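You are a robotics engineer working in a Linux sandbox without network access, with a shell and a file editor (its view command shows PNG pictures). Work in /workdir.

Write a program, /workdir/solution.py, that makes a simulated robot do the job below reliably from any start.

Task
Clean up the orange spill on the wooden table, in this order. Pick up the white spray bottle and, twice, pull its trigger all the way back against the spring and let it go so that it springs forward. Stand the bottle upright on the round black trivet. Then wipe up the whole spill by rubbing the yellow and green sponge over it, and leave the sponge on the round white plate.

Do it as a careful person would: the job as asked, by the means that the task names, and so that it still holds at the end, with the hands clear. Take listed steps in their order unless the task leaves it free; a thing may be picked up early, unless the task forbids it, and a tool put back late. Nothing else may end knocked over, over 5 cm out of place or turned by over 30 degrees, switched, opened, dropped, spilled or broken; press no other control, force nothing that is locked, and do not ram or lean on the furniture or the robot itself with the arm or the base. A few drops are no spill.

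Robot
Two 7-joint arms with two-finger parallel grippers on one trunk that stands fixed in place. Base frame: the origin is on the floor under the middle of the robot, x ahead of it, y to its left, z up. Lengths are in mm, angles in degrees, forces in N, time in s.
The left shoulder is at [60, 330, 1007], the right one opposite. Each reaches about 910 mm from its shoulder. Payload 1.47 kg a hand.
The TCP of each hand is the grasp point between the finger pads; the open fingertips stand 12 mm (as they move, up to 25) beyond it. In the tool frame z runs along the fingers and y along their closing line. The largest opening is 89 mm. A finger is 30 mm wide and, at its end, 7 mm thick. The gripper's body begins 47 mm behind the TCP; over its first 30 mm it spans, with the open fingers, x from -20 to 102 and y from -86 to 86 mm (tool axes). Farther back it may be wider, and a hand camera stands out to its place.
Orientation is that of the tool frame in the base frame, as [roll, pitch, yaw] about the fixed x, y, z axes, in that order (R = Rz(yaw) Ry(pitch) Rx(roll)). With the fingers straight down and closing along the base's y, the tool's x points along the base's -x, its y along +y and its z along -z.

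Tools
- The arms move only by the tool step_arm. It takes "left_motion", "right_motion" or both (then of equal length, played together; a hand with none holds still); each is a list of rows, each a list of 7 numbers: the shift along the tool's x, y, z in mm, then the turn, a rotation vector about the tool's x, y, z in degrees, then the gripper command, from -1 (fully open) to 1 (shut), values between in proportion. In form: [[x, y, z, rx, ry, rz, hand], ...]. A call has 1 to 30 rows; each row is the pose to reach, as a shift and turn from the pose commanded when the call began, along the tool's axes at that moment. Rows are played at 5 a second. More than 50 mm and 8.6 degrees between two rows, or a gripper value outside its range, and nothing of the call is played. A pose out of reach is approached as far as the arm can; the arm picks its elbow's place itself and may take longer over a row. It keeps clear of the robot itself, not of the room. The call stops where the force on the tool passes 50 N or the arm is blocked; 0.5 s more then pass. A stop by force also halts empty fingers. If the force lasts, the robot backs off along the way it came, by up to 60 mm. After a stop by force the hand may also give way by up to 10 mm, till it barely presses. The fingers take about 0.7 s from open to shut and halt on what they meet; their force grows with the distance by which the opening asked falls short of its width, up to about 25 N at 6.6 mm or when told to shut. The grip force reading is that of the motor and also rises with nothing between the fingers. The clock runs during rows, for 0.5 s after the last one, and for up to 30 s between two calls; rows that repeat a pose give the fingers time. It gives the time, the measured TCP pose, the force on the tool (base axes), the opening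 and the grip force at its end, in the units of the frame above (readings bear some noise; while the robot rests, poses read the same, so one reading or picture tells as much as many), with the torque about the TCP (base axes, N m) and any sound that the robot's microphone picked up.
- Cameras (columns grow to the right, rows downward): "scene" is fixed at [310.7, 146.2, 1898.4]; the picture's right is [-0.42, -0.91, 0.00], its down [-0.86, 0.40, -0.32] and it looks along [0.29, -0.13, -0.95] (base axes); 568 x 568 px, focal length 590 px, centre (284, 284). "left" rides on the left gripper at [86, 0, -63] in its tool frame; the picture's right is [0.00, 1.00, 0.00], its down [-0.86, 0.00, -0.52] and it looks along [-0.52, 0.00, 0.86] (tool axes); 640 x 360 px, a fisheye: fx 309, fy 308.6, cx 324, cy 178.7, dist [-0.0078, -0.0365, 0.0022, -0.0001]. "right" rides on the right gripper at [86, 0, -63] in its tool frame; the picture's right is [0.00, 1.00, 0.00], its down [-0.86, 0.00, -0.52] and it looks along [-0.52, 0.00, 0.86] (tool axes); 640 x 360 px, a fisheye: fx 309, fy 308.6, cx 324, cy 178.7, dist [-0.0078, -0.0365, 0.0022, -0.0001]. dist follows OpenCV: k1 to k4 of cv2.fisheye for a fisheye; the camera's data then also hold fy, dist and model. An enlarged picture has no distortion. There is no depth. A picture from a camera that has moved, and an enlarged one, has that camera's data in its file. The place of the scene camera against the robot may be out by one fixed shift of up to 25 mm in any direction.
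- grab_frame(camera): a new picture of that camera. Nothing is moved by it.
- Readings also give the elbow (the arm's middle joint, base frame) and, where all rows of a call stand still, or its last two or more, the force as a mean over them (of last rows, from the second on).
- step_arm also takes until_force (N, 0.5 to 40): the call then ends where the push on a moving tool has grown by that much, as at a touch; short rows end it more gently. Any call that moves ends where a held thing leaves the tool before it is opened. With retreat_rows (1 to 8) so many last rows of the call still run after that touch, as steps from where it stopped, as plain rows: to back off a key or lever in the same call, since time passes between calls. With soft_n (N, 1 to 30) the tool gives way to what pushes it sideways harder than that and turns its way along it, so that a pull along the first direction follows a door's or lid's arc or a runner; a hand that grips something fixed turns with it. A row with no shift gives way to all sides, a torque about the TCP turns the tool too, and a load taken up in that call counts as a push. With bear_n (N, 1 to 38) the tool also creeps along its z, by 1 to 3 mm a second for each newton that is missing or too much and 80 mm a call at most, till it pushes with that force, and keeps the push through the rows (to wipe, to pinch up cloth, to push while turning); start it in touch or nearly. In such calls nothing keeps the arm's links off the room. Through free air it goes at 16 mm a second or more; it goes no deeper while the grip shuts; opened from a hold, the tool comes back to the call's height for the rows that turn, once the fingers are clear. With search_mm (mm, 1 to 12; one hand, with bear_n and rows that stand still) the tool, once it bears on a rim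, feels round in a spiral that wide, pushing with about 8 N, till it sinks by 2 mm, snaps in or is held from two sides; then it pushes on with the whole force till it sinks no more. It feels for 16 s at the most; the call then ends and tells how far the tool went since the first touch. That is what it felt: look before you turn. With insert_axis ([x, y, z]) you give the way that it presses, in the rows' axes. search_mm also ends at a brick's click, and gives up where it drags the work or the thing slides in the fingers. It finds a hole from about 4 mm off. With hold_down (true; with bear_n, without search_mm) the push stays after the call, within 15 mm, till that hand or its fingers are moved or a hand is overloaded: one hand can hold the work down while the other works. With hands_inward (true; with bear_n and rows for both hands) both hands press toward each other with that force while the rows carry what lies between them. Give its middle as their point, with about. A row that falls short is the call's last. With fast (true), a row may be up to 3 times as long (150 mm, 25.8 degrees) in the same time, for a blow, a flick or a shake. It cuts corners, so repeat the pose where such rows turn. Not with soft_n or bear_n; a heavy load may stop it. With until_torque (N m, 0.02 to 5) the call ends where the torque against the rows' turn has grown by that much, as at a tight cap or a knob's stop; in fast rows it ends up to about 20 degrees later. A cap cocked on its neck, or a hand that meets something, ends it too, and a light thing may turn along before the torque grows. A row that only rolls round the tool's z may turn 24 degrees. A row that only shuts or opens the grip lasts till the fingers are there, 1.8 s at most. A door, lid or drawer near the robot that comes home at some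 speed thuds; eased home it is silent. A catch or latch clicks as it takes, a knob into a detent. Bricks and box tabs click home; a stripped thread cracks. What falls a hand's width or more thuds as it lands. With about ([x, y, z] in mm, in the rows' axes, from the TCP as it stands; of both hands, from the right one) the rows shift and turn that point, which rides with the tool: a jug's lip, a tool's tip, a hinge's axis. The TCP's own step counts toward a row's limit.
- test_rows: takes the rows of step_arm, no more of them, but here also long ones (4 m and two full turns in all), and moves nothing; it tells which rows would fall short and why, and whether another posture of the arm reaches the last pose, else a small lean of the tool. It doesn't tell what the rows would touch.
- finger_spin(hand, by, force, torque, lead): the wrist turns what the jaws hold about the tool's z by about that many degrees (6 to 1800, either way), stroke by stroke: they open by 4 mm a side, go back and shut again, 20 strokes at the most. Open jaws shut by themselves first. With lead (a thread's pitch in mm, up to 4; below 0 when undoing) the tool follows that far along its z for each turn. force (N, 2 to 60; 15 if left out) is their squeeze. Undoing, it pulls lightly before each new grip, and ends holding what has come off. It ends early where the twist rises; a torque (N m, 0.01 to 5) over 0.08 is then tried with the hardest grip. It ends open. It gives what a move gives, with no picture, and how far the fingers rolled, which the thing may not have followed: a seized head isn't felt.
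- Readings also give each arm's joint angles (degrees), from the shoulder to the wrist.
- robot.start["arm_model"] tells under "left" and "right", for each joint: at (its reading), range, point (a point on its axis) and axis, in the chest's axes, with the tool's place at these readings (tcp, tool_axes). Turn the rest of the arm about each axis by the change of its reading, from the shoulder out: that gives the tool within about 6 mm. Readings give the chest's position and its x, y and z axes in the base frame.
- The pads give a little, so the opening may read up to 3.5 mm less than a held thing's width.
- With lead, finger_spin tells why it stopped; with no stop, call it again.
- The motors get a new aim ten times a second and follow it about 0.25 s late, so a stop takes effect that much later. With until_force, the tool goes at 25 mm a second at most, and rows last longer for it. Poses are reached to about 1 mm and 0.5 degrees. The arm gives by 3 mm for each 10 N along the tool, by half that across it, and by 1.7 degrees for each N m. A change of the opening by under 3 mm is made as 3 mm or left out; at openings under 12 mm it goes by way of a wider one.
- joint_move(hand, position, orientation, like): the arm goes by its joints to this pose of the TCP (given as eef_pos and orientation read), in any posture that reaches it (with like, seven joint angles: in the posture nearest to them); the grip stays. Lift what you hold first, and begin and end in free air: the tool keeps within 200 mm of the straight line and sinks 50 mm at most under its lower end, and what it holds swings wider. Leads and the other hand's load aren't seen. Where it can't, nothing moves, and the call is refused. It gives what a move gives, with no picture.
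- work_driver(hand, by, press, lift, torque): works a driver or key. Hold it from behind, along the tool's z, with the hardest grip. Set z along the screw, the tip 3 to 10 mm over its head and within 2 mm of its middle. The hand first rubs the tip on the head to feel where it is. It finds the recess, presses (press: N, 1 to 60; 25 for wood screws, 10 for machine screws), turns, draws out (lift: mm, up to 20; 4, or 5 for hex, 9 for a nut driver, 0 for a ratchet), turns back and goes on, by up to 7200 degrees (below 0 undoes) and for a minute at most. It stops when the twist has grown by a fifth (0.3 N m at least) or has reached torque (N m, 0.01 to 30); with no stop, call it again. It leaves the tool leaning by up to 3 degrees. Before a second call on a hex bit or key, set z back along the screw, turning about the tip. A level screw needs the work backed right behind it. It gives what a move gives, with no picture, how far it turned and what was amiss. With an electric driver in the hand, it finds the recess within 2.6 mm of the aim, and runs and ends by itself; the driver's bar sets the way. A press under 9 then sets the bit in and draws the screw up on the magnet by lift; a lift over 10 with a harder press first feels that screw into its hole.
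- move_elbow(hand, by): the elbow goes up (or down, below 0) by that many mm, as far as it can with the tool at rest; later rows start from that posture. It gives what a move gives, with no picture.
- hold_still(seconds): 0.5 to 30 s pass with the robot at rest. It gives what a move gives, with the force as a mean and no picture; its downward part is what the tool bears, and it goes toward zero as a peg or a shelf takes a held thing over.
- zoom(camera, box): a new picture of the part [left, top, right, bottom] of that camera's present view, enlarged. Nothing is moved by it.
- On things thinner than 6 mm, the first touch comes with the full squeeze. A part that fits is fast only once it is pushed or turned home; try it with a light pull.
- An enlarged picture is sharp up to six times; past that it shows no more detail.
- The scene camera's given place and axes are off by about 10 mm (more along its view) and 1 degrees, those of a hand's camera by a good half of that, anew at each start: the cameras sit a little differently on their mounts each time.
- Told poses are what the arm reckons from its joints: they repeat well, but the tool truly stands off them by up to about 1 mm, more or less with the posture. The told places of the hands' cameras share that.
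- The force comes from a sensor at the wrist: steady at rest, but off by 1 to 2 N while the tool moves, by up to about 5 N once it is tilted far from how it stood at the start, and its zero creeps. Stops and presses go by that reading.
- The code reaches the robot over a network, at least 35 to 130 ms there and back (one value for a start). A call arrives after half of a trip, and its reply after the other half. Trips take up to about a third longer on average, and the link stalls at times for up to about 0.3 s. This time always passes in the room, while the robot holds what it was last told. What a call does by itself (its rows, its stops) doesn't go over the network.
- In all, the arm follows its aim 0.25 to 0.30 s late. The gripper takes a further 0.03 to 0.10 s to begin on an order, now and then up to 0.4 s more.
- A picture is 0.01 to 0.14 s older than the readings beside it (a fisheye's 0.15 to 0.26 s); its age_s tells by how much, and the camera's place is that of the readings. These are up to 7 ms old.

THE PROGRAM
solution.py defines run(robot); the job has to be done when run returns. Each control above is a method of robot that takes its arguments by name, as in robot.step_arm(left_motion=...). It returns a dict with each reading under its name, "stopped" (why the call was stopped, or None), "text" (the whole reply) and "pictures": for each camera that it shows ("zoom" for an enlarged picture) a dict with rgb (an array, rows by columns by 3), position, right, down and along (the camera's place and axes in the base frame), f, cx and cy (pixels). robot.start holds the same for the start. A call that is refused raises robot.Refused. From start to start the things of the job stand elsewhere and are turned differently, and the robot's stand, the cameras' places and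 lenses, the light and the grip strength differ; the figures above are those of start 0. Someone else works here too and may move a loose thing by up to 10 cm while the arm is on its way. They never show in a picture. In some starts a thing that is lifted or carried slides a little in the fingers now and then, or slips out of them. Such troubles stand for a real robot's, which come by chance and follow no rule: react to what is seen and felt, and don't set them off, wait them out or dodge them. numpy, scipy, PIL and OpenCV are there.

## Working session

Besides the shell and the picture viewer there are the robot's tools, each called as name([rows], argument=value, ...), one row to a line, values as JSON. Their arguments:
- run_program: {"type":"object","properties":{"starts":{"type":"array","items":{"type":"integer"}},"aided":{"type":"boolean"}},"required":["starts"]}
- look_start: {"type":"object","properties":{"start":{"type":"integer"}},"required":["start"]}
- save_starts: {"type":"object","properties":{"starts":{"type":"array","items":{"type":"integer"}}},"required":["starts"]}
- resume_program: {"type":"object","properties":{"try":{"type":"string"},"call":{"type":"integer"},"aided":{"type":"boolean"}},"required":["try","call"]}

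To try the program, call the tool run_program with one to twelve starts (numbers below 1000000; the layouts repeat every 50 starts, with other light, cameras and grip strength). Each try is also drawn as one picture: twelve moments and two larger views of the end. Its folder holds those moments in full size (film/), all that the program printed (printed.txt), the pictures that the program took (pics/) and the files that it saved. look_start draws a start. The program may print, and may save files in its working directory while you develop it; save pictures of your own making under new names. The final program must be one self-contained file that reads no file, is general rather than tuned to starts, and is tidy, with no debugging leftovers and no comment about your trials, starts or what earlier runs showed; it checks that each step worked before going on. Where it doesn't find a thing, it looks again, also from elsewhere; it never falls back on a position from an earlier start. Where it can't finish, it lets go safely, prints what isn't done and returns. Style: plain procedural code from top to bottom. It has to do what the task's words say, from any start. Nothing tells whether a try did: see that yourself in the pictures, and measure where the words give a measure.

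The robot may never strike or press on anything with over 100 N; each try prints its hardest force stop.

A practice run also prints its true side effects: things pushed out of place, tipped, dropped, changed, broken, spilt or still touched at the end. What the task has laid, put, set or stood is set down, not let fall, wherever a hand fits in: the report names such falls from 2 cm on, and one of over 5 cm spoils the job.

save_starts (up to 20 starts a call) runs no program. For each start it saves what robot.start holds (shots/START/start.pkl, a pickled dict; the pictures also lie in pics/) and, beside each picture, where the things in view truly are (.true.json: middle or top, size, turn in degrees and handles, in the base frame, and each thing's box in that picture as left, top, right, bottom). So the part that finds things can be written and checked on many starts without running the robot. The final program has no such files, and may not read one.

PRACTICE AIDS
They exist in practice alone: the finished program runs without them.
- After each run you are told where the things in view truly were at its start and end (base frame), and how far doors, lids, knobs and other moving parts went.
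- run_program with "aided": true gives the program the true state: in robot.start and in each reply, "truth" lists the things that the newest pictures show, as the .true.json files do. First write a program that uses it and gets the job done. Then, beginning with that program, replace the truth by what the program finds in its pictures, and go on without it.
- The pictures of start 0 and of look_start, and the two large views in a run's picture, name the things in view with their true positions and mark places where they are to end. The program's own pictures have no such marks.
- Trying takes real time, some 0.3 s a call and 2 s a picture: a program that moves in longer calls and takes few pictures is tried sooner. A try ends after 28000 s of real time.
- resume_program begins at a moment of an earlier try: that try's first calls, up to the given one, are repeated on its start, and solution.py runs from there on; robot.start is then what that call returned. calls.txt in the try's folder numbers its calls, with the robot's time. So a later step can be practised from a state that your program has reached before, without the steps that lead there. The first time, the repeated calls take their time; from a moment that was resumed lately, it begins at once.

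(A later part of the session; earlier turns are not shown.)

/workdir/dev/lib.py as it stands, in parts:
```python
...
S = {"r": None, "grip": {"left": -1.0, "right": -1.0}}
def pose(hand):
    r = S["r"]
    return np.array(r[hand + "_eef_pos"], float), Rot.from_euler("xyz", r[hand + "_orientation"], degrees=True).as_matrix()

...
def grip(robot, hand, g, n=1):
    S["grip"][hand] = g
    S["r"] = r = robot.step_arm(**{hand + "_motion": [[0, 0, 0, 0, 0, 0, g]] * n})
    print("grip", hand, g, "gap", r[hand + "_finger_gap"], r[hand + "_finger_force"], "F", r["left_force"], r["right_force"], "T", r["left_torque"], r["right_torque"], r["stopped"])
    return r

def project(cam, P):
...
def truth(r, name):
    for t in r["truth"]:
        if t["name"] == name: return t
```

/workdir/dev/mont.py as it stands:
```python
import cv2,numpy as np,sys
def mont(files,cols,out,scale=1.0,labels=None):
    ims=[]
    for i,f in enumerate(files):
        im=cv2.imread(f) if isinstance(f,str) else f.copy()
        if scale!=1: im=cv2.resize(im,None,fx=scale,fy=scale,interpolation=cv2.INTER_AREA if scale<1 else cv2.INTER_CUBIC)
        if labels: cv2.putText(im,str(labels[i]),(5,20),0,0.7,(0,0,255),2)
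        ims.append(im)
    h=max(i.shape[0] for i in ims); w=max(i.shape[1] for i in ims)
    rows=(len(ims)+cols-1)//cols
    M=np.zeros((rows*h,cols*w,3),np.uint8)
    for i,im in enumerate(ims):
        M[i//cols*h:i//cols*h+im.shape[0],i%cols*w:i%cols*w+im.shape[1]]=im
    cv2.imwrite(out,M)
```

View /workdir/dev/m1.png

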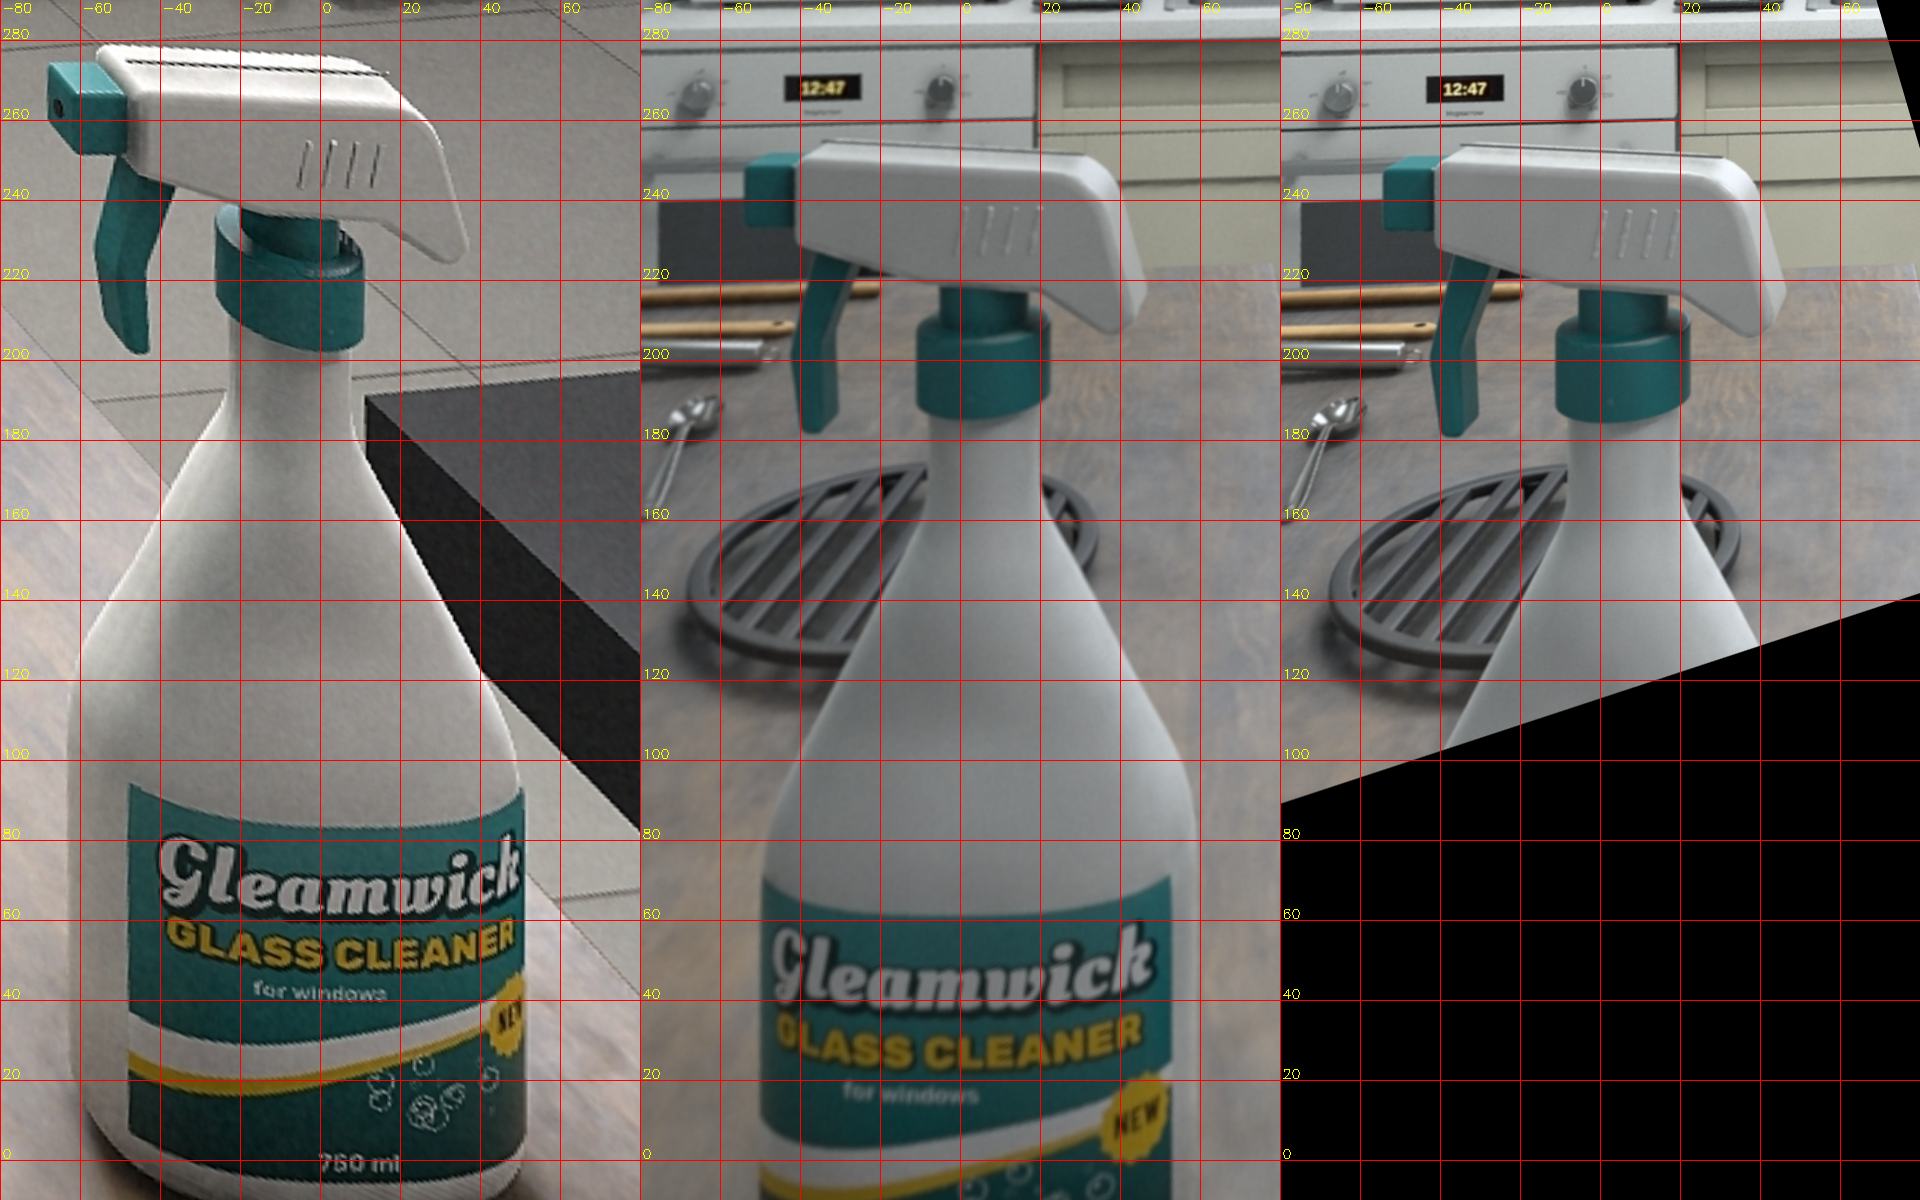

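```bash
cd /workdir; cat > dev/kin.py <<'E'
import numpy as np, pickle
from scipy.spatial.transform import Rotation as Rot
D0=pickle.load(open('/workdir/shots/0/start.pkl','rb'))
def rotm(a,t):
    K=np.array([[0,-a[2],a[1]],[a[2],0,-a[0]],[-a[1],a[0],0]])
    return np.eye(3)+np.sin(t)*K+(1-np.cos(t))*K@K
def fk(hand,q):
    m=D0['arm_model'][hand]
    R=np.eye(3); t=np.array([0,0,1007.]); P=[];A=[]
    for i in range(7):
        a=np.array(m['axis'][i]); a/=np.linalg.norm(a); p=np.array(m['point'][i])
        P.append(R@p+t); A.append(R@a)
        Ri=rotm(a,np.radians(q[i]-m['at'][i]))
        t=t+R@(p-Ri@p); R=R@Ri
    return R@np.array(m['tcp'])+t, R@np.array(m['tool_axes']).T, np.array(P), np.array(A)
LIM=np.array(D0['arm_model']['left']['range'])
def ik(hand,p,R,q0,it=60,margin=5,pref=None):
    q=np.array(q0,float)
    for k in range(it):
        x,X,P,A=fk(hand,q)
        e=np.r_[(p-x)/300,Rot.from_matrix(R@X.T).as_rotvec()]
        if np.linalg.norm(e)<1e-3: return q,True
        J=np.vstack([np.cross(A,x-P).T/300,A.T])
        w=np.ones(7)
        for _ in range(2):
            dq=w*((J*w).T@np.linalg.solve((J*w)@(J*w).T+1e-3*np.eye(6),e))
            w[((q<=LIM[:,0]+margin)&(dq<0))|((q>=LIM[:,1]-margin)&(dq>0))]=0
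        dq*=min(1,0.3/np.abs(dq).max())
        q=np.clip(q+np.degrees(dq),LIM[:,0]+margin,LIM[:,1]-margin)
    return q,False
def aim(az,tilt,roll=0):
    a,t=np.radians([az,tilt])
    z=np.array([np.cos(a)*np.cos(t),np.sin(a)*np.cos(t),-np.sin(t)])
    x=np.array([np.cos(a)*np.sin(t),np.sin(a)*np.sin(t),np.cos(t)])
    return np.column_stack([x,np.cross(z,x),z])@rotm([0,0,1],np.radians(roll))
E
cat > dev/k1.py <<'E'
import sys; sys.path.insert(0,'dev')
from kin import *
for h in ['left','right']:
    x,X,P,A=fk(h,np.zeros(7)); print(h,np.round(x),np.round(X,2),np.round(P),np.round(A,2),sep='\n')
print(fk('left',[150.2, -57.5, -29.7, 58.7, -79.3, 154.7, -175.4])[0], 502-53.2,246+45,1272.3)
for name,z,tilt in [('body20',940,20),('body30',940,30),('neck',1050,10),('head0',1115,10),('head30',1115,30),('head45',1115,45),('head60',1115,60)]:
    print(name)
    for xy in [(490,-190),(490,10),(600,-100),(720,-50),(720,-190),(780,-30)]:
        rad=np.degrees(np.arctan2(xy[1]+330,xy[0]-60))
        p=np.array([*xy,z],float)
        q0,ok=ik('right',p,aim(rad,tilt),[rad,0,0,70,0,20,0],200)
        out=[];wz=[]
        for s in(-1,1):
            q=q0; a=0
            while a<180:
                q2,ok=ik('right',p,aim(rad+s*(a+5),tilt),q)
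                if not ok: break
                q=q2;a+=5; wz.append(fk('right',q)[2][5][2])
            out.append((round(rad+s*a),np.round(q).astype(int).tolist()))
        print('  ',xy,np.round(q0),out,'min wrist z',round(min(wz+[9999])))
E
python3 dev/k1.py
```

```text
left
[ -41.  330. 1889.]
[[-1. -0.  0.]
 [ 0. -1.  0.]
 [ 0.  0.  1.]]
[[  60.  330. 1007.]
 [  60.  330. 1007.]
 [  60.  330. 1300.]
 [ 113.  330. 1300.]
 [  35.  330. 1642.]
 [  35.  330. 1642.]
 [ -41.  330. 1739.]]
[[ 0.  0. -1.]
 [-0.  1.  0.]
 [-0. -0. -1.]
 [-0.  1.  0.]
 [-0. -0. -1.]
 [ 0.  1. -0.]
 [-0. -0. -1.]]
right
[ -41. -330. 1889.]
[[-1. -0. -0.]
 [ 0. -1. -0.]
 [-0. -0.  1.]]
[[  60. -330. 1007.]
 [  60. -330. 1007.]
 [  60. -330. 1300.]
 [ 113. -330. 1300.]
 [  35. -330. 1643.]
 [  35. -330. 1643.]
 [ -41. -330. 1740.]]
[[ 0.  0.  1.]
 [-0.  1.  0.]
 [ 0. -0.  1.]
 [ 0.  1.  0.]
 [-0. -0.  1.]
 [ 0.  1.  0.]
 [-0. -0.  1.]]
[ 448.67594335  290.59386816 1272.35887756] 448.8 291 1272.3
body20
   (490, -190) [ 18.   8.   0. 168.   0. -66.  -0.] [(-82, [63, 67, -45, 65, 158, -90, -63]), (118, [-27, 67, 45, 65, -158, -90, 63])] min wrist z 953
   (490, 10) [ 38.  18.   0. 150.   0. -57.  -0.] [(-42, [64, 64, -5, 55, 118, -90, -59]), (118, [12, 64, 5, 55, -118, -90, 59])] min wrist z 953
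   (600, -100) [ 23.  22.   0. 142.   0. -54.  -0.] [(-52, [46, 73, -1, 37, 112, -90, -69]), (98, [0, 73, 1, 37, -112, -90, 69])] min wrist z 953
   (720, -50) [ 23.  37.   0. 112.   0. -40.  -0.] [(-22, [48, 70, -13, 41, 114, -56, -78]), (68, [-2, 70, 13, 41, -115, -56, 78])] min wrist z 953
   (720, -190) [ 12.  32.   0. 123.   0. -44.  -0.] [(-43, [35, 72, -6, 38, 111, -70, -76]), (67, [-12, 72, 6, 38, -111, -70, 76])] min wrist z 953
   (780, -30) [ 23.  46.   0.  95.   0. -31.  -0.] [(-42, [59, 96, -106, 41, 41, 66, 74]), (88, [-14, 96, 106, 42, -41, 66, -74])] min wrist z 953
body30
   (490, -190) [ 18.  -5.   0. 168.   0. -43.  -0.] [(-82, [53, 55, -24, 69, 148, -90, -55]), (118, [-17, 55, 24, 69, -148, -90, 55])] min wrist z 998
   (490, 10) [ 38.   9.   0. 149.   0. -38.  -0.] [(-47, [67, 71, -26, 36, 146, -90, -74]), (123, [10, 71, 25, 36, -146, -90, 74])] min wrist z 998
   (600, -100) [ 23.  14.   0. 141.   0. -36.  -0.] [(-52, [45, 70, -3, 35, 123, -87, -74]), (98, [1, 70, 3, 35, -123, -87, 74])] min wrist z 998
   (720, -50) [ 23.  32.   0. 112.   0. -24.  -0.] [(-57, [62, 88, -95, 42, 33, 82, 79]), (103, [-16, 88, 95, 42, -33, 82, -79])] min wrist z 998
   (720, -190) [ 12.  26.   0. 122.   0. -28.  -0.] [(-78, [53, 88, -98, 42, 35, 92, 83]), (102, [-29, 88, 98, 42, -35, 92, -83])] min wrist z 998
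   (780, -30) [ 23.  42.  -0.  94.   0. -16.   0.] [(-42, [56, 85, -85, 37, 27, 66, 74]), (88, [-11, 85, 85, 37, -27, 66, -74])] min wrist z 998
neck
   (490, -190) [ 18. -12.   0. 169.   0. -57.  -0.] [(-77, [71, 64, -60, 68, 153, -90, -75]), (113, [-35, 64, 60, 68, -153, -90, 75])] min wrist z 1018
   (490, 10) [ 38.   5.   0. 150.   0. -55.  -0.] [(-42, [74, 64, -31, 47, 129, -90, -75]), (118, [3, 64, 31, 47, -129, -90, 75])] min wrist z 1018
   (600, -100) [ 23.  10.   0. 142.   0. -52.  -0.] [(-47, [48, 58, -1, 53, 102, -90, -68]), (93, [-2, 58, 1, 53, -102, -90, 68])] min wrist z 1018
   (720, -50) [ 23.  29.   0. 113.   0. -42.  -0.] [(-22, [48, 64, -12, 40, 105, -61, -80]), (68, [-2, 64, 12, 40, -105, -60, 80])] min wrist z 1018
   (720, -190) [ 12.  23.   0. 123.   0. -46.  -0.] [(-38, [38, 56, -7, 58, 98, -67, -69]), (62, [-14, 56, 8, 58, -98, -67, 69])] min wrist z 1018
   (780, -30) [ 23.  39.   0.  96.   0. -34.  -0.] [(-7, [49, 63, -24, 45, 109, -38, -78]), (53, [-3, 63, 24, 45, -109, -38, 78])] min wrist z 1018
head0
   (490, -190) [ 18. -27.   0. 166.   0. -39.   0.] [(-72, [-107, -53, 124, 69, 143, -90, -78]), (108, [144, -53, -124, 69, -143, -90, 77])] min wrist z 1083
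   (490, 10) [ 38.  -7.   0. 148.   0. -42.  -0.] [(-37, [72, 52, -20, 53, 117, -90, -77]), (113, [4, 52, 20, 53, -117, -90, 77])] min wrist z 1084
   (600, -100) [ 23.   0.   0. 141.   0. -41.  -0.] [(-47, [50, 60, -10, 36, 109, -90, -84]), (93, [-4, 60, 10, 36, -109, -90, 84])] min wrist z 1084
   (720, -50) [ 23.  22.   0. 111.   0. -33.  -0.] [(-17, [52, 54, -20, 48, 112, -53, -85]), (63, [-6, 54, 21, 48, -112, -52, 85])] min wrist z 1084
   (720, -190) [ 12.  15.   0. 121.   0. -36.  -0.] [(-38, [38, 56, -9, 44, 105, -68, -84]), (62, [-14, 56, 9, 44, -105, -68, 84])] min wrist z 1084
   (780, -30) [ 23.  33.  -0.  94.   0. -27.   0.] [(-37, [61, 89, -114, 47, 40, 60, 62]), (83, [-16, 89, 114, 47, -40, 60, -62])] min wrist z 1083
head30
   (490, -190) [ 18. -37.   0. 157.  -0.   1.   0.] [(-122, [-122, -67, 88, 40, 11, 140, 97]), (158, [158, -67, -88, 40, -11, 140, -97])] min wrist z 1173
   (490, 10) [ 38. -16.   0. 140.  -0.  -5.   0.] [(-72, [-96, -66, 93, 44, 7, 114, 87]), (143, [164, -65, -92, 57, -6, 105, -84])] min wrist z 1174
   (600, -100) [ 23.  -8.   0. 133.  -0.  -5.   0.] [(-77, [-111, -63, 101, 46, 1, 104, 85]), (123, [157, -63, -101, 46, -1, 104, -85])] min wrist z 1177
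   (720, -50) [ 23.  16.   0. 104.  -0.   0.   0.] [(-47, [61, 59, -62, 44, -8, 76, 75]), (93, [-15, 59, 62, 44, 8, 76, -75])] min wrist z 1175
   (720, -190) [ 12.   8.   0. 114.  -0.  -2.   0.] [(-68, [50, 55, -54, 44, -18, 87, 83]), (92, [-26, 55, 54, 44, 18, 87, -83])] min wrist z 1179
   (780, -30) [23. 28.  0. 86. -0.  6.  0.] [(-32, [52, 60, -55, 38, -7, 63, 66]), (78, [-7, 60, 55, 38, 7, 63, -66])] min wrist z 1174
head45
   (490, -190) [ 18. -35.   0. 144.  -0.  25.   0.] [(-137, [-137, -56, 110, 26, 20, 148, 127]), (168, [163, -54, -107, 40, -14, 140, -121])] min wrist z 1236
   (490, 10) [ 38. -15.   0. 129.  -0.  21.   0.] [(-72, [44, 43, 30, 42, -58, 127, 119]), (148, [33, 43, -30, 42, 59, 127, -119])] min wrist z 1237
   (600, -100) [ 23.  -7.   0. 121.  -0.  21.   0.] [(-77, [35, 43, 13, 40, -52, 117, 107]), (123, [11, 43, -13, 40, 52, 117, -107])] min wrist z 1237
   (720, -50) [23. 18.  0. 91. -0. 27.  0.] [(-42, [45, 50, -25, 35, -23, 83, 72]), (88, [1, 50, 25, 35, 23, 83, -72])] min wrist z 1237
   (720, -190) [ 12.   9.   0. 102.  -0.  24.   0.] [(-63, [34, 44, -17, 43, -33, 90, 84]), (87, [-10, 44, 17, 43, 33, 90, -84])] min wrist z 1237
   (780, -30) [23. 32.  0. 69. -0. 34.  0.] [(-17, [41, 48, -24, 43, -15, 60, 50]), (63, [5, 48, 24, 43, 15, 60, -50])] min wrist z 1236
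head60
   (490, -190) [ 18. -27.   0. 130.  -0.  47.   0.] [(-162, [38, 30, -35, 54, 12, 129, 170]), (198, [-2, 30, 35, 54, -12, 129, -170])] min wrist z 1291
   (490, 10) [ 38.  -9.   0. 114.  -0.  45.   0.] [(-82, [48, 41, 6, 35, -30, 122, 122]), (158, [29, 41, -6, 35, 30, 122, -122])] min wrist z 1291
   (600, -100) [ 23.  -1.   0. 106.  -0.  46.   0.] [(-82, [37, 46, -3, 29, -27, 117, 106]), (128, [10, 46, 3, 29, 27, 117, -106])] min wrist z 1291
   (720, -50) [23. 27.  0. 68. -0. 55.  0.] [(-27, [36, 46, -16, 35, -13, 82, 54]), (73, [10, 46, 16, 35, 13, 82, -54])] min wrist z 1291
   (720, -190) [12. 17.  0. 83. -0. 50.  0.] [(-58, [27, 47, -16, 31, -18, 95, 73]), (82, [-4, 47, 16, 31, 18, 95, -73])] min wrist z 1291
   (780, -30) [23. 58.  0. 16. -0. 76.  0.] [(23, [23, 58, 0, 16, 0, 76, 0]), (23, [23, 58, 0, 16, 0, 76, 0])] min wrist z 9999
```

```bash
cd /workdir; cat >> dev/lib.py <<'E'

AZ = {"left": -180.0, "right": 180.0}

def aim(az, tilt):
    a, t = np.radians([az, tilt])
    z = np.array([np.cos(a) * np.cos(t), np.sin(a) * np.cos(t), -np.sin(t)])
    x = np.array([np.cos(a) * np.sin(t), np.sin(a) * np.sin(t), np.cos(t)])
    return np.column_stack([x, np.cross(z, x), z])

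def state(hand):
    p, R = pose(hand)
    az = np.degrees(np.arctan2(R[0, 1], -R[1, 1]))
    az = AZ[hand] + (az - AZ[hand] + 180) % 360 - 180
    AZ[hand] = az
    return np.r_[p, az, np.degrees(np.arctan2(-R[2, 2], R[2, 0]))]

def go(robot, step=30, turn=7, test=False, kw={}, **goals):
    s0 = {h: state(h) for h in goals}
    goals = {h: np.array(g, float) for h, g in goals.items()}
    n = 1
    for h, g in goals.items():
        d = g - s0[h]
        n = max(n, int(np.ceil(max(np.linalg.norm(d[:3]) / step, np.hypot(d[3], d[4]) / turn))))
    for k0 in range(0, n, 24):
        motion = {}
        for h, g in goals.items():
            p, R = pose(h)
            rows = []
            for k in range(k0 + 1, min(n, k0 + 24) + 1):
                s = s0[h] + (g - s0[h]) * k / n
                rows.append([*map(float, R.T @ (s[:3] - p)), *map(float, Rot.from_matrix(R.T @ aim(*s[3:])).as_rotvec(degrees=True)), S["grip"][h]])
            motion[h + "_motion"] = rows
        if test:
            print("TEST", goals, robot.test_rows(**motion)["text"]); return
        S["r"] = r = robot.step_arm(**motion, **kw)
        for h in goals: state(h)
        if r["stopped"]: break
    for h, g in goals.items():
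        print("go", h, np.round(g).tolist(), "err", np.round(state(h) - g, 1).tolist(), r["stopped"], r[h + "_joint angles"], "elbow", r[h + "_elbow"], "F", r[h + "_force"], "T", r[h + "_torque"], "gap", r[h + "_finger_gap"], "t", r["t"])
    return r

def shot(robot, camname, centre, half, name):
    r = robot.grab_frame(camera=camname)
    cam = r["pictures"][camname]
    pts = np.array(centre) + half * np.array([[i, j, k] for i in (-1, 1) for j in (-1, 1) for k in (-1, 1)])
    uv = project(cam, pts)
    H, W = cam["rgb"].shape[:2]
    box = [int(max(0, uv[:,0].min())), int(max(0, uv[:,1].min())), int(min(W, uv[:,0].max())), int(min(H, uv[:,1].max()))]
    z = robot.zoom(camera=camname, box=box)
    pickle.dump({"full": cam, "zoom": z["pictures"]["zoom"], "truth": r.get("truth"), "r": {k: v for k, v in r.items() if k != "pictures"}, "S": {k: v for k, v in S["r"].items() if k != "pictures"}}, open(name + ".pkl", "wb"))
    return r
E
cat dev/lib.py > solution.py; cat >> solution.py <<'E'

def show(r):
    for n in ("spray bottle", "spray bottle trigger"):
        t = truth(r, n)
        if t: print("   ", {k: t[k] for k in ("centre", "yaw", "tilt", "now", "foot_top_z") if k in t})

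def run(robot):
    S["r"] = robot.start
    b = truth(robot.start, "spray bottle")
    c = np.array(b["centre"]); nu = (b["yaw"] + 360) % 360 - 180
    go(robot, left=[330, 220, 1250, -180, 90], right=[330, -220, 1250, 180, 90])
    go(robot, left=[380, 250, 1250, -20, 45], right=[380, -250, 1250, 20, 45])
    g = np.array([c[0], c[1], 860 + 253.0]); z = aim(nu, 45)[:, 2]
    g -= 3 * np.array([np.cos(np.radians(nu)), np.sin(np.radians(nu)), 0])
    go(robot, right=[*(g - 100 * z), nu, 45])
    shot(robot, "right", g, 60, "pre")
    go(robot, right=[*g, nu, 45], step=20)
    shot(robot, "scene", g + [-40, 0, 40], 120, "at")
    grip(robot, "right", 1)
    go(robot, right=[*(g + [0, 0, 40]), nu, 45], step=10)
    r = shot(robot, "right", g + [0, 0, 40], 50, "held"); show(r)
    h = np.array([520, -60, g[2] + 40])
    go(robot, right=[*h, 45, 45], step=15, turn=5)
    r = robot.hold_still(seconds=1); print(r["text"])
    n = np.array([np.cos(np.radians(45)), np.sin(np.radians(45)), 0])
    pin = h + n * 10 + [0, 0, -48]
    z = aim(-45, 0)[:, 2]
    go(robot, left=[*(pin - 130 * z), -45, 0])
    r = shot(robot, "left", pin + [0, 0, 20], 60, "pinpre"); show(r)
    go(robot, left=[*pin, -45, 0], test=True)
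    go(robot, left=[*(pin - 50 * z), -45, 0], step=15)
    r = shot(robot, "left", pin + [0, 0, 20], 60, "pinpre2"); show(r)
    go(robot, left=[*pin, -45, 0], step=10)
    shot(robot, "scene", pin + [-40, 0, 40], 140, "pinat")
    r = shot(robot, "left", pin + [0, 0, 10], 50, "pin0"); show(r)
    for i in range(2):
        grip(robot, "left", 1, 3)
        r = shot(robot, "left", pin + [0, 0, 10], 50, f"pin{i}a"); show(r)
        grip(robot, "left", -1, 3)
        r = shot(robot, "left", pin + [0, 0, 10], 50, f"pin{i}b"); show(r)
    go(robot, left=[*(pin - 130 * z), -45, 0])
    t = truth(robot.start, "trivet")["centre"]
    go(robot, right=[t[0], t[1], h[2], 0, 45], step=15, turn=5)
    go(robot, right=[t[0], t[1], g[2] + 10, 0, 45], step=3, kw=dict(until_force=4))
    grip(robot, "right", -1)
    s = state("right")
    go(robot, right=[*(s[:3] - 100 * aim(0, 45)[:, 2]), 0, 45])
E
```

```text
(no output)
```

run_program(starts=[3], aided=true)

```text
start 3: the program ran to its end; ended at 46 s after 43 calls; force stops 0; side effects: sponge was laid on the spill, not wiped over it; picture: runs/003_start3/film.png
truly, at the start (base frame, mm): spray bottle middle [502.0, -54.0, 995.0], turned 173.0 degrees; spray bottle trigger middle [539.0, -59.0, 1085.0], turned to -0.0 degrees (shut 0.0, open 20.0); trivet middle [580.0, -384.0, 869.0], turned 80.0 degrees; sponge middle [456.0, 225.0, 876.0]; side plate middle [658.0, 360.0, 870.0], turned 111.0 degrees
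truly, at the end (base frame, mm): spray bottle middle [594.0, -386.0, 1013.0], turned -180.0 degrees; spray bottle trigger middle [631.0, -386.0, 1103.0], turned to -0.0 degrees (shut 0.0, open 20.0); trivet middle [580.0, -384.0, 869.0], turned 80.0 degrees; sponge middle [456.0, 225.0, 876.0]; side plate middle [658.0, 360.0, 870.0], turned 111.0 degrees; salt dish middle [740.0, 60.0, 872.0], turned -91.0 degrees; pepper dish middle [738.0, -48.0, 872.0], turned -90.0 degrees; seasoning dish middle [732.0, -169.0, 872.0], turned -91.0 degrees; teaspoon middle [725.0, -530.0, 867.0], turned -86.0 degrees
truly, parts that move: spray bottle trigger turns from 0 (shut) to 20 (open) degrees: -0 at the start, -0 to 20 on the way, -0 at the end
 -53.0, 1105.0, -45.0, 0.0] err [0.3, -0.2, -0.4, 0.4, 0.0] None [150.3, -40.5, -98.1, 136.7, 4.6, -56.8, -42.8] elbow [256.0, 381.9, 1224.9] F [-0.2, -0.7, 0.4] T [0.04, 0.05, 0.11] gap 88.8 t 25.1
    {'centre': [525.0, -55.0, 1030.0], 'yaw': -135.0, 'tilt': 2, 'foot_top_z': [893.0, 1166.0]}
    {'centre': [548.0, -30.0, 1121.0], 'now': -0.0}
grip left 1 gap 53.2 27.4 F [-2.3, 3.1, 0.5] [2.0, -3.6, -6.7] T [-0.03, 0.21, 0.23] [-0.09, -0.15, -0.19] None
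    {'centre': [528.0, -58.0, 1031.0], 'yaw': -135.0, 'tilt': 2, 'foot_top_z': [893.0, 1168.0]}
    {'centre': [545.0, -39.0, 1122.0], 'now': 20.0}
grip left -1 gap 88.4 0.1 F [0.0, -0.6, 0.5] [0.0, -0.2, -8.2] T [0.04, 0.06, 0.07] [0.03, 0.05, -0.02] None
    {'centre': [526.0, -55.0, 1029.0], 'yaw': -135.0, 'tilt': 2, 'foot_top_z': [892.0, 1166.0]}
    {'centre': [548.0, -30.0, 1121.0], 'now': -0.0}
grip left 1 gap 53.2 27.8 F [-2.3, 2.2, 0.4] [2.4, -2.8, -6.7] T [-0.14, -0.01, -0.07] [0.05, 0.04, 0.1] None
    {'centre': [528.0, -56.0, 1030.0], 'yaw': -136.0, 'tilt': 3, 'foot_top_z': [892.0, 1168.0]}
    {'centre': [544.0, -38.0, 1122.0], 'now': 20.0}
grip left -1 gap 88.4 0.3 F [-0.8, -1.9, -1.0] [0.6, 1.1, -6.5] T [0.14, 0.01, 0.16] [0.05, 0.12, -0.03] None
    {'centre': [526.0, -54.0, 1030.0], 'yaw': -135.0, 'tilt': 3, 'foot_top_z': [892.0, 1167.0]}
    {'centre': [548.0, -30.0, 1121.0], 'now': -0.0}
go left [435.0, 39.0, 1105.0, -45.0, 0.0] err [0.9, -2.6, 1.1, -0.3, 0.0] None [115.6, -39.8, -70.8, 162.3, 4.4, -59.9, -39.6] elbow [179.9, 465.9, 1242.9] F [-0.3, -0.7, 0.2] T [0.03, 0.03, 0.12] gap 88.4 t 34.5
go right [580.0, -384.0, 1153.0, 0.0, 45.0] err [0.4, 0.6, 1.1, 0.1, 0.3] None [-17.8, -20.9, 9.7, 126.7, 17.4, 30.4, -19.0] elbow [9.0, -304.1, 1299.2] F [-0.2, 0.2, -8.1] T [0.03, 0.07, -0.09] gap 24.1 t 40.3
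go right [580.0, -384.0, 1123.0, 0.0, 45.0] err [0.3, 0.5, 14.1, 0.1, 0.2] stopped in row 9 (right hand): the force on the tool changed by as much as was asked; the commanded pose now lies on the row's line, as far along as the tool got [-17.2, -20.6, 9.5, 129.3, 18.0, 27.5, -19.8] elbow [9.9, -306.0, 1299.2] F [0.3, 0.1, -5.7] T [-0.09, -0.01, -0.11] gap 24.1 t 42.7
grip right -1 gap 88.8 0.1 F [-0.3, -1.3, 0.2] [0.4, 0.1, -0.1] T [0.02, 0.02, 0.18] [0.02, 0.06, -0.08] None
go right [510.0, -383.0, 1207.0, 0.0, 45.0] err [-0.1, -0.1, 0.7, 0.2, -0.1] None [-17.5, -34.5, 6.2, 128.4, 16.8, 42.3, -19.1] elbow [-55.9, -288.1, 1277.9] F [0.3, -0.2, -0.3] T [0.05, 0.03, -0.06] gap 88.8 t 46.3
```

```bash
cd /workdir; head -48 runs/003_start3/printed.txt | cut -c1-330; python3 -c "
import sys,pickle; sys.path.insert(0,'dev')
from mont import *
L=['pre','at','held','pinpre','pinpre2','pinat','pin0','pin0a','pin0b']
mont([pickle.load(open(f'runs/003_start3/{n}.pkl','rb'))['zoom']['rgb'][...,::-1] for n in L],3,'dev/m1.png',labels=L,scale=.85)"
```

```text
go left [330.0, 220.0, 1250.0, -180.0, 90.0] err [0.2, 0.2, 0.1, -0.1, 0.0] None [35.9, -24.7, -8.4, 92.0, -3.7, 112.3, -153.2] elbow [3.9, 380.1, 1295.0] F [0.0, 0.2, -0.2] T [-0.03, -0.01, 0.0] gap 88.8 t 1.4
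go right [330.0, -220.0, 1250.0, 180.0, 90.0] err [0.0, 0.2, -0.9, -0.1, 0.0] None [56.9, -27.2, -20.3, 92.1, -9.7, 113.2, -145.1] elbow [26.0, -414.9, 1290.1] F [0.0, 0.0, -0.6] T [0.0, -0.01, 0.0] gap 88.8 t 1.4
go left [380.0, 250.0, 1250.0, -20.0, 45.0] err [0.4, 0.1, -0.4, 0.2, 0.1] None [-11.6, -56.6, 8.7, 130.8, 26.7, 64.5, -26.4] elbow [-149.9, 278.9, 1211.9] F [-0.4, -1.4, -0.6] T [0.11, -0.1, 0.14] gap 88.8 t 6.8
go right [380.0, -250.0, 1250.0, 20.0, 45.0] err [0.4, -0.2, 0.8, -0.1, 0.1] None [3.4, -55.5, 2.8, 131.4, 13.8, 60.5, -16.2] elbow [-151.0, -339.8, 1215.9] F [0.2, 0.0, -0.4] T [0.02, 0.01, -0.06] gap 88.8 t 6.8
go right [429.0, -45.0, 1184.0, -7.0, 45.0] err [-0.5, 0.5, -0.3, 0.0, 0.1] None [-23.5, -46.6, 51.7, 119.6, 11.8, 53.6, 33.8] elbow [-98.0, -215.8, 1232.1] F [0.2, 0.4, -0.2] T [-0.01, 0.02, -0.12] gap 88.8 t 9.0
go right [499.0, -54.0, 1113.0, -7.0, 45.0] err [-0.4, -0.1, -0.2, 0.1, -0.0] None [-34.2, -38.8, 62.7, 124.3, 9.6, 38.1, 35.1] elbow [-50.1, -199.0, 1250.0] F [0.3, 0.1, -0.2] T [0.01, 0.02, -0.09] gap 88.8 t 10.9
grip right 1 gap 31.6 27.8 F [-0.4, -0.4, -0.1] [0.2, 1.0, -0.1] T [0.04, -0.04, 0.07] [-0.01, 0.01, -0.1] None
go right [499.0, -54.0, 1153.0, -7.0, 45.0] err [0.6, -0.5, 0.4, 0.2, 0.2] None [-33.7, -37.6, 59.5, 118.7, 8.9, 43.6, 33.7] elbow [-45.6, -205.0, 1255.0] F [0.3, 0.3, -8.2] T [-0.01, 0.05, -0.11] gap 31.2 t 13.9
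    {'centre': [504.0, -53.0, 1035.0], 'yaw': 173.0, 'tilt': 2, 'foot_top_z': [899.0, 1171.0]}
    {'centre': [540.0, -60.0, 1125.0], 'now': -0.0}
go right [520.0, -60.0, 1153.0, 45.0, 45.0] err [0.3, 0.1, -0.7, -0.5, -0.1] None [6.5, -18.8, 18.4, 123.1, 33.8, 35.2, -39.2] elbow [11.0, -319.0, 1300.0] F [0.3, -0.3, -7.6] T [-0.03, 0.08, -0.01] gap 24.1 t 16.8
t: 18.4
left_eef_pos: [380.2, 250.4, 1250.1]
left_orientation: [179.9, -44.9, -19.8]
left_force: [-0.2, -0.5, -0.4]
left_mean force: [-0.37, -0.5, -0.32]
left_torque: [0.05, -0.05, 0.07]
left_finger_gap: 88.8
left_finger_force: 0.0
left_joint angles: [-11.6, -56.6, 8.7, 130.7, 26.7, 64.6, -26.5]
left_elbow: [-149.9, 278.9, 1211.9]
right_eef_pos: [520.2, -59.8, 1152.4]
right_orientation: [-179.9, -45.1, 44.5]
right_force: [0.4, 0.0, -8.1]
right_mean force: [0.29, -0.01, -8.08]
right_torque: [-0.01, 0.08, -0.01]
right_finger_gap: 24.1
right_finger_force: 27.5
right_joint angles: [6.4, -18.8, 18.5, 123.1, 33.7, 35.2, -39.2]
right_elbow: [11.0, -319.0, 1300.0]
chest position: [0.2, 0.0, 1007.0]
chest axes: [[1.0, 0.0, -0.0001], [0.0, 1.0, 0.0], [0.0001, 0.0, 1.0]]
go left [435.0, 39.0, 1105.0, -45.0, 0.0] err [-0.0, 0.1, -0.5, -0.1, -0.0] None [115.8, -40.9, -70.8, 162.9, 4.9, -60.4, -40.9] elbow [183.0, 469.0, 1240.0] F [0.0, -0.5, 0.3] T [0.04, 0.04, 0.08] gap 88.8 t 21.1
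    {'centre': [525.0, -56.0, 1030.0], 'yaw': -135.0, 'tilt': 2, 'foot_top_z': [893.0, 1166.0]}
    {'centre': [548.0, -30.0, 1121.0], 'now': -0.0}
TEST {'left': array([ 527.07106781,  -52.92893219, 1105.        ,  -45.        ,
          0.        ])} every row is in reach
go left [492.0, -18.0, 1105.0, -45.0, 0.0] err [-0.4, 0.1, -0.2, -0.2, -0.0] None [137.7, -38.4, -88.9, 147.3, 3.6, -58.9, -40.5] elbow [229.0, 413.1, 1236.7] F [-0.7, -0.4, 0.3] T [0.03, 0.03, 0.14] gap 88.8 t 23.1
    {'centre': [525.0, -56.0, 1030.0], 'yaw': -135.0, 'tilt': 2, 'foot_top_z': [893.0, 1166.0]}
    {'centre': [548.0, -30.0, 1121.0], 'now': -0.0}
go left [527.0, -53.0, 1105.0, -45.0, 0.0] err [0.3, -0.2, -0.4, 0.4, 0.0] None [150.3, -40.5, -98.1, 136.7, 4.6, -56.8, -42.8] elbow [256.0, 381.9, 1224.9] F [-0.2, -0.7, 0.4] T [0.04, 0.05, 0.11] gap 88.8 t 25.1
    {'centre': [525.0, -55.0, 1030.0], 'yaw': -135.0, 'tilt': 2, 'foot_top_z': [893.0, 1166.0]}
    {'centre': [548.0, -30.0, 1121.0], 'now': -0.0}
grip left 1 gap 53.2 27.4 F [-2.3, 3.1, 0.5] [2.0, -3.6, -6.7] T [-0.03, 0.21, 0.23] [-0.09, -0.15, -0.19] None
    {'centre': [528.0, -58.0, 1031.0], 'yaw': -135.0, 'tilt': 2, 'foot_top_z': [893.0, 1168.0]}
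    {'centre': [545.0, -39.0, 1122.0], 'now': 20.0}
grip left -1 gap 88.4 0.1 F [0.0, -0.6, 0.5] [0.0, -0.2, -8.2] T [0.04, 0.06, 0.07] [0.03, 0.05, -0.02] None
    {'centre': [526.0, -55.0, 1029.0], 'yaw': -135.0, 'tilt': 2, 'foot_top_z': [892.0, 1166.0]}
```

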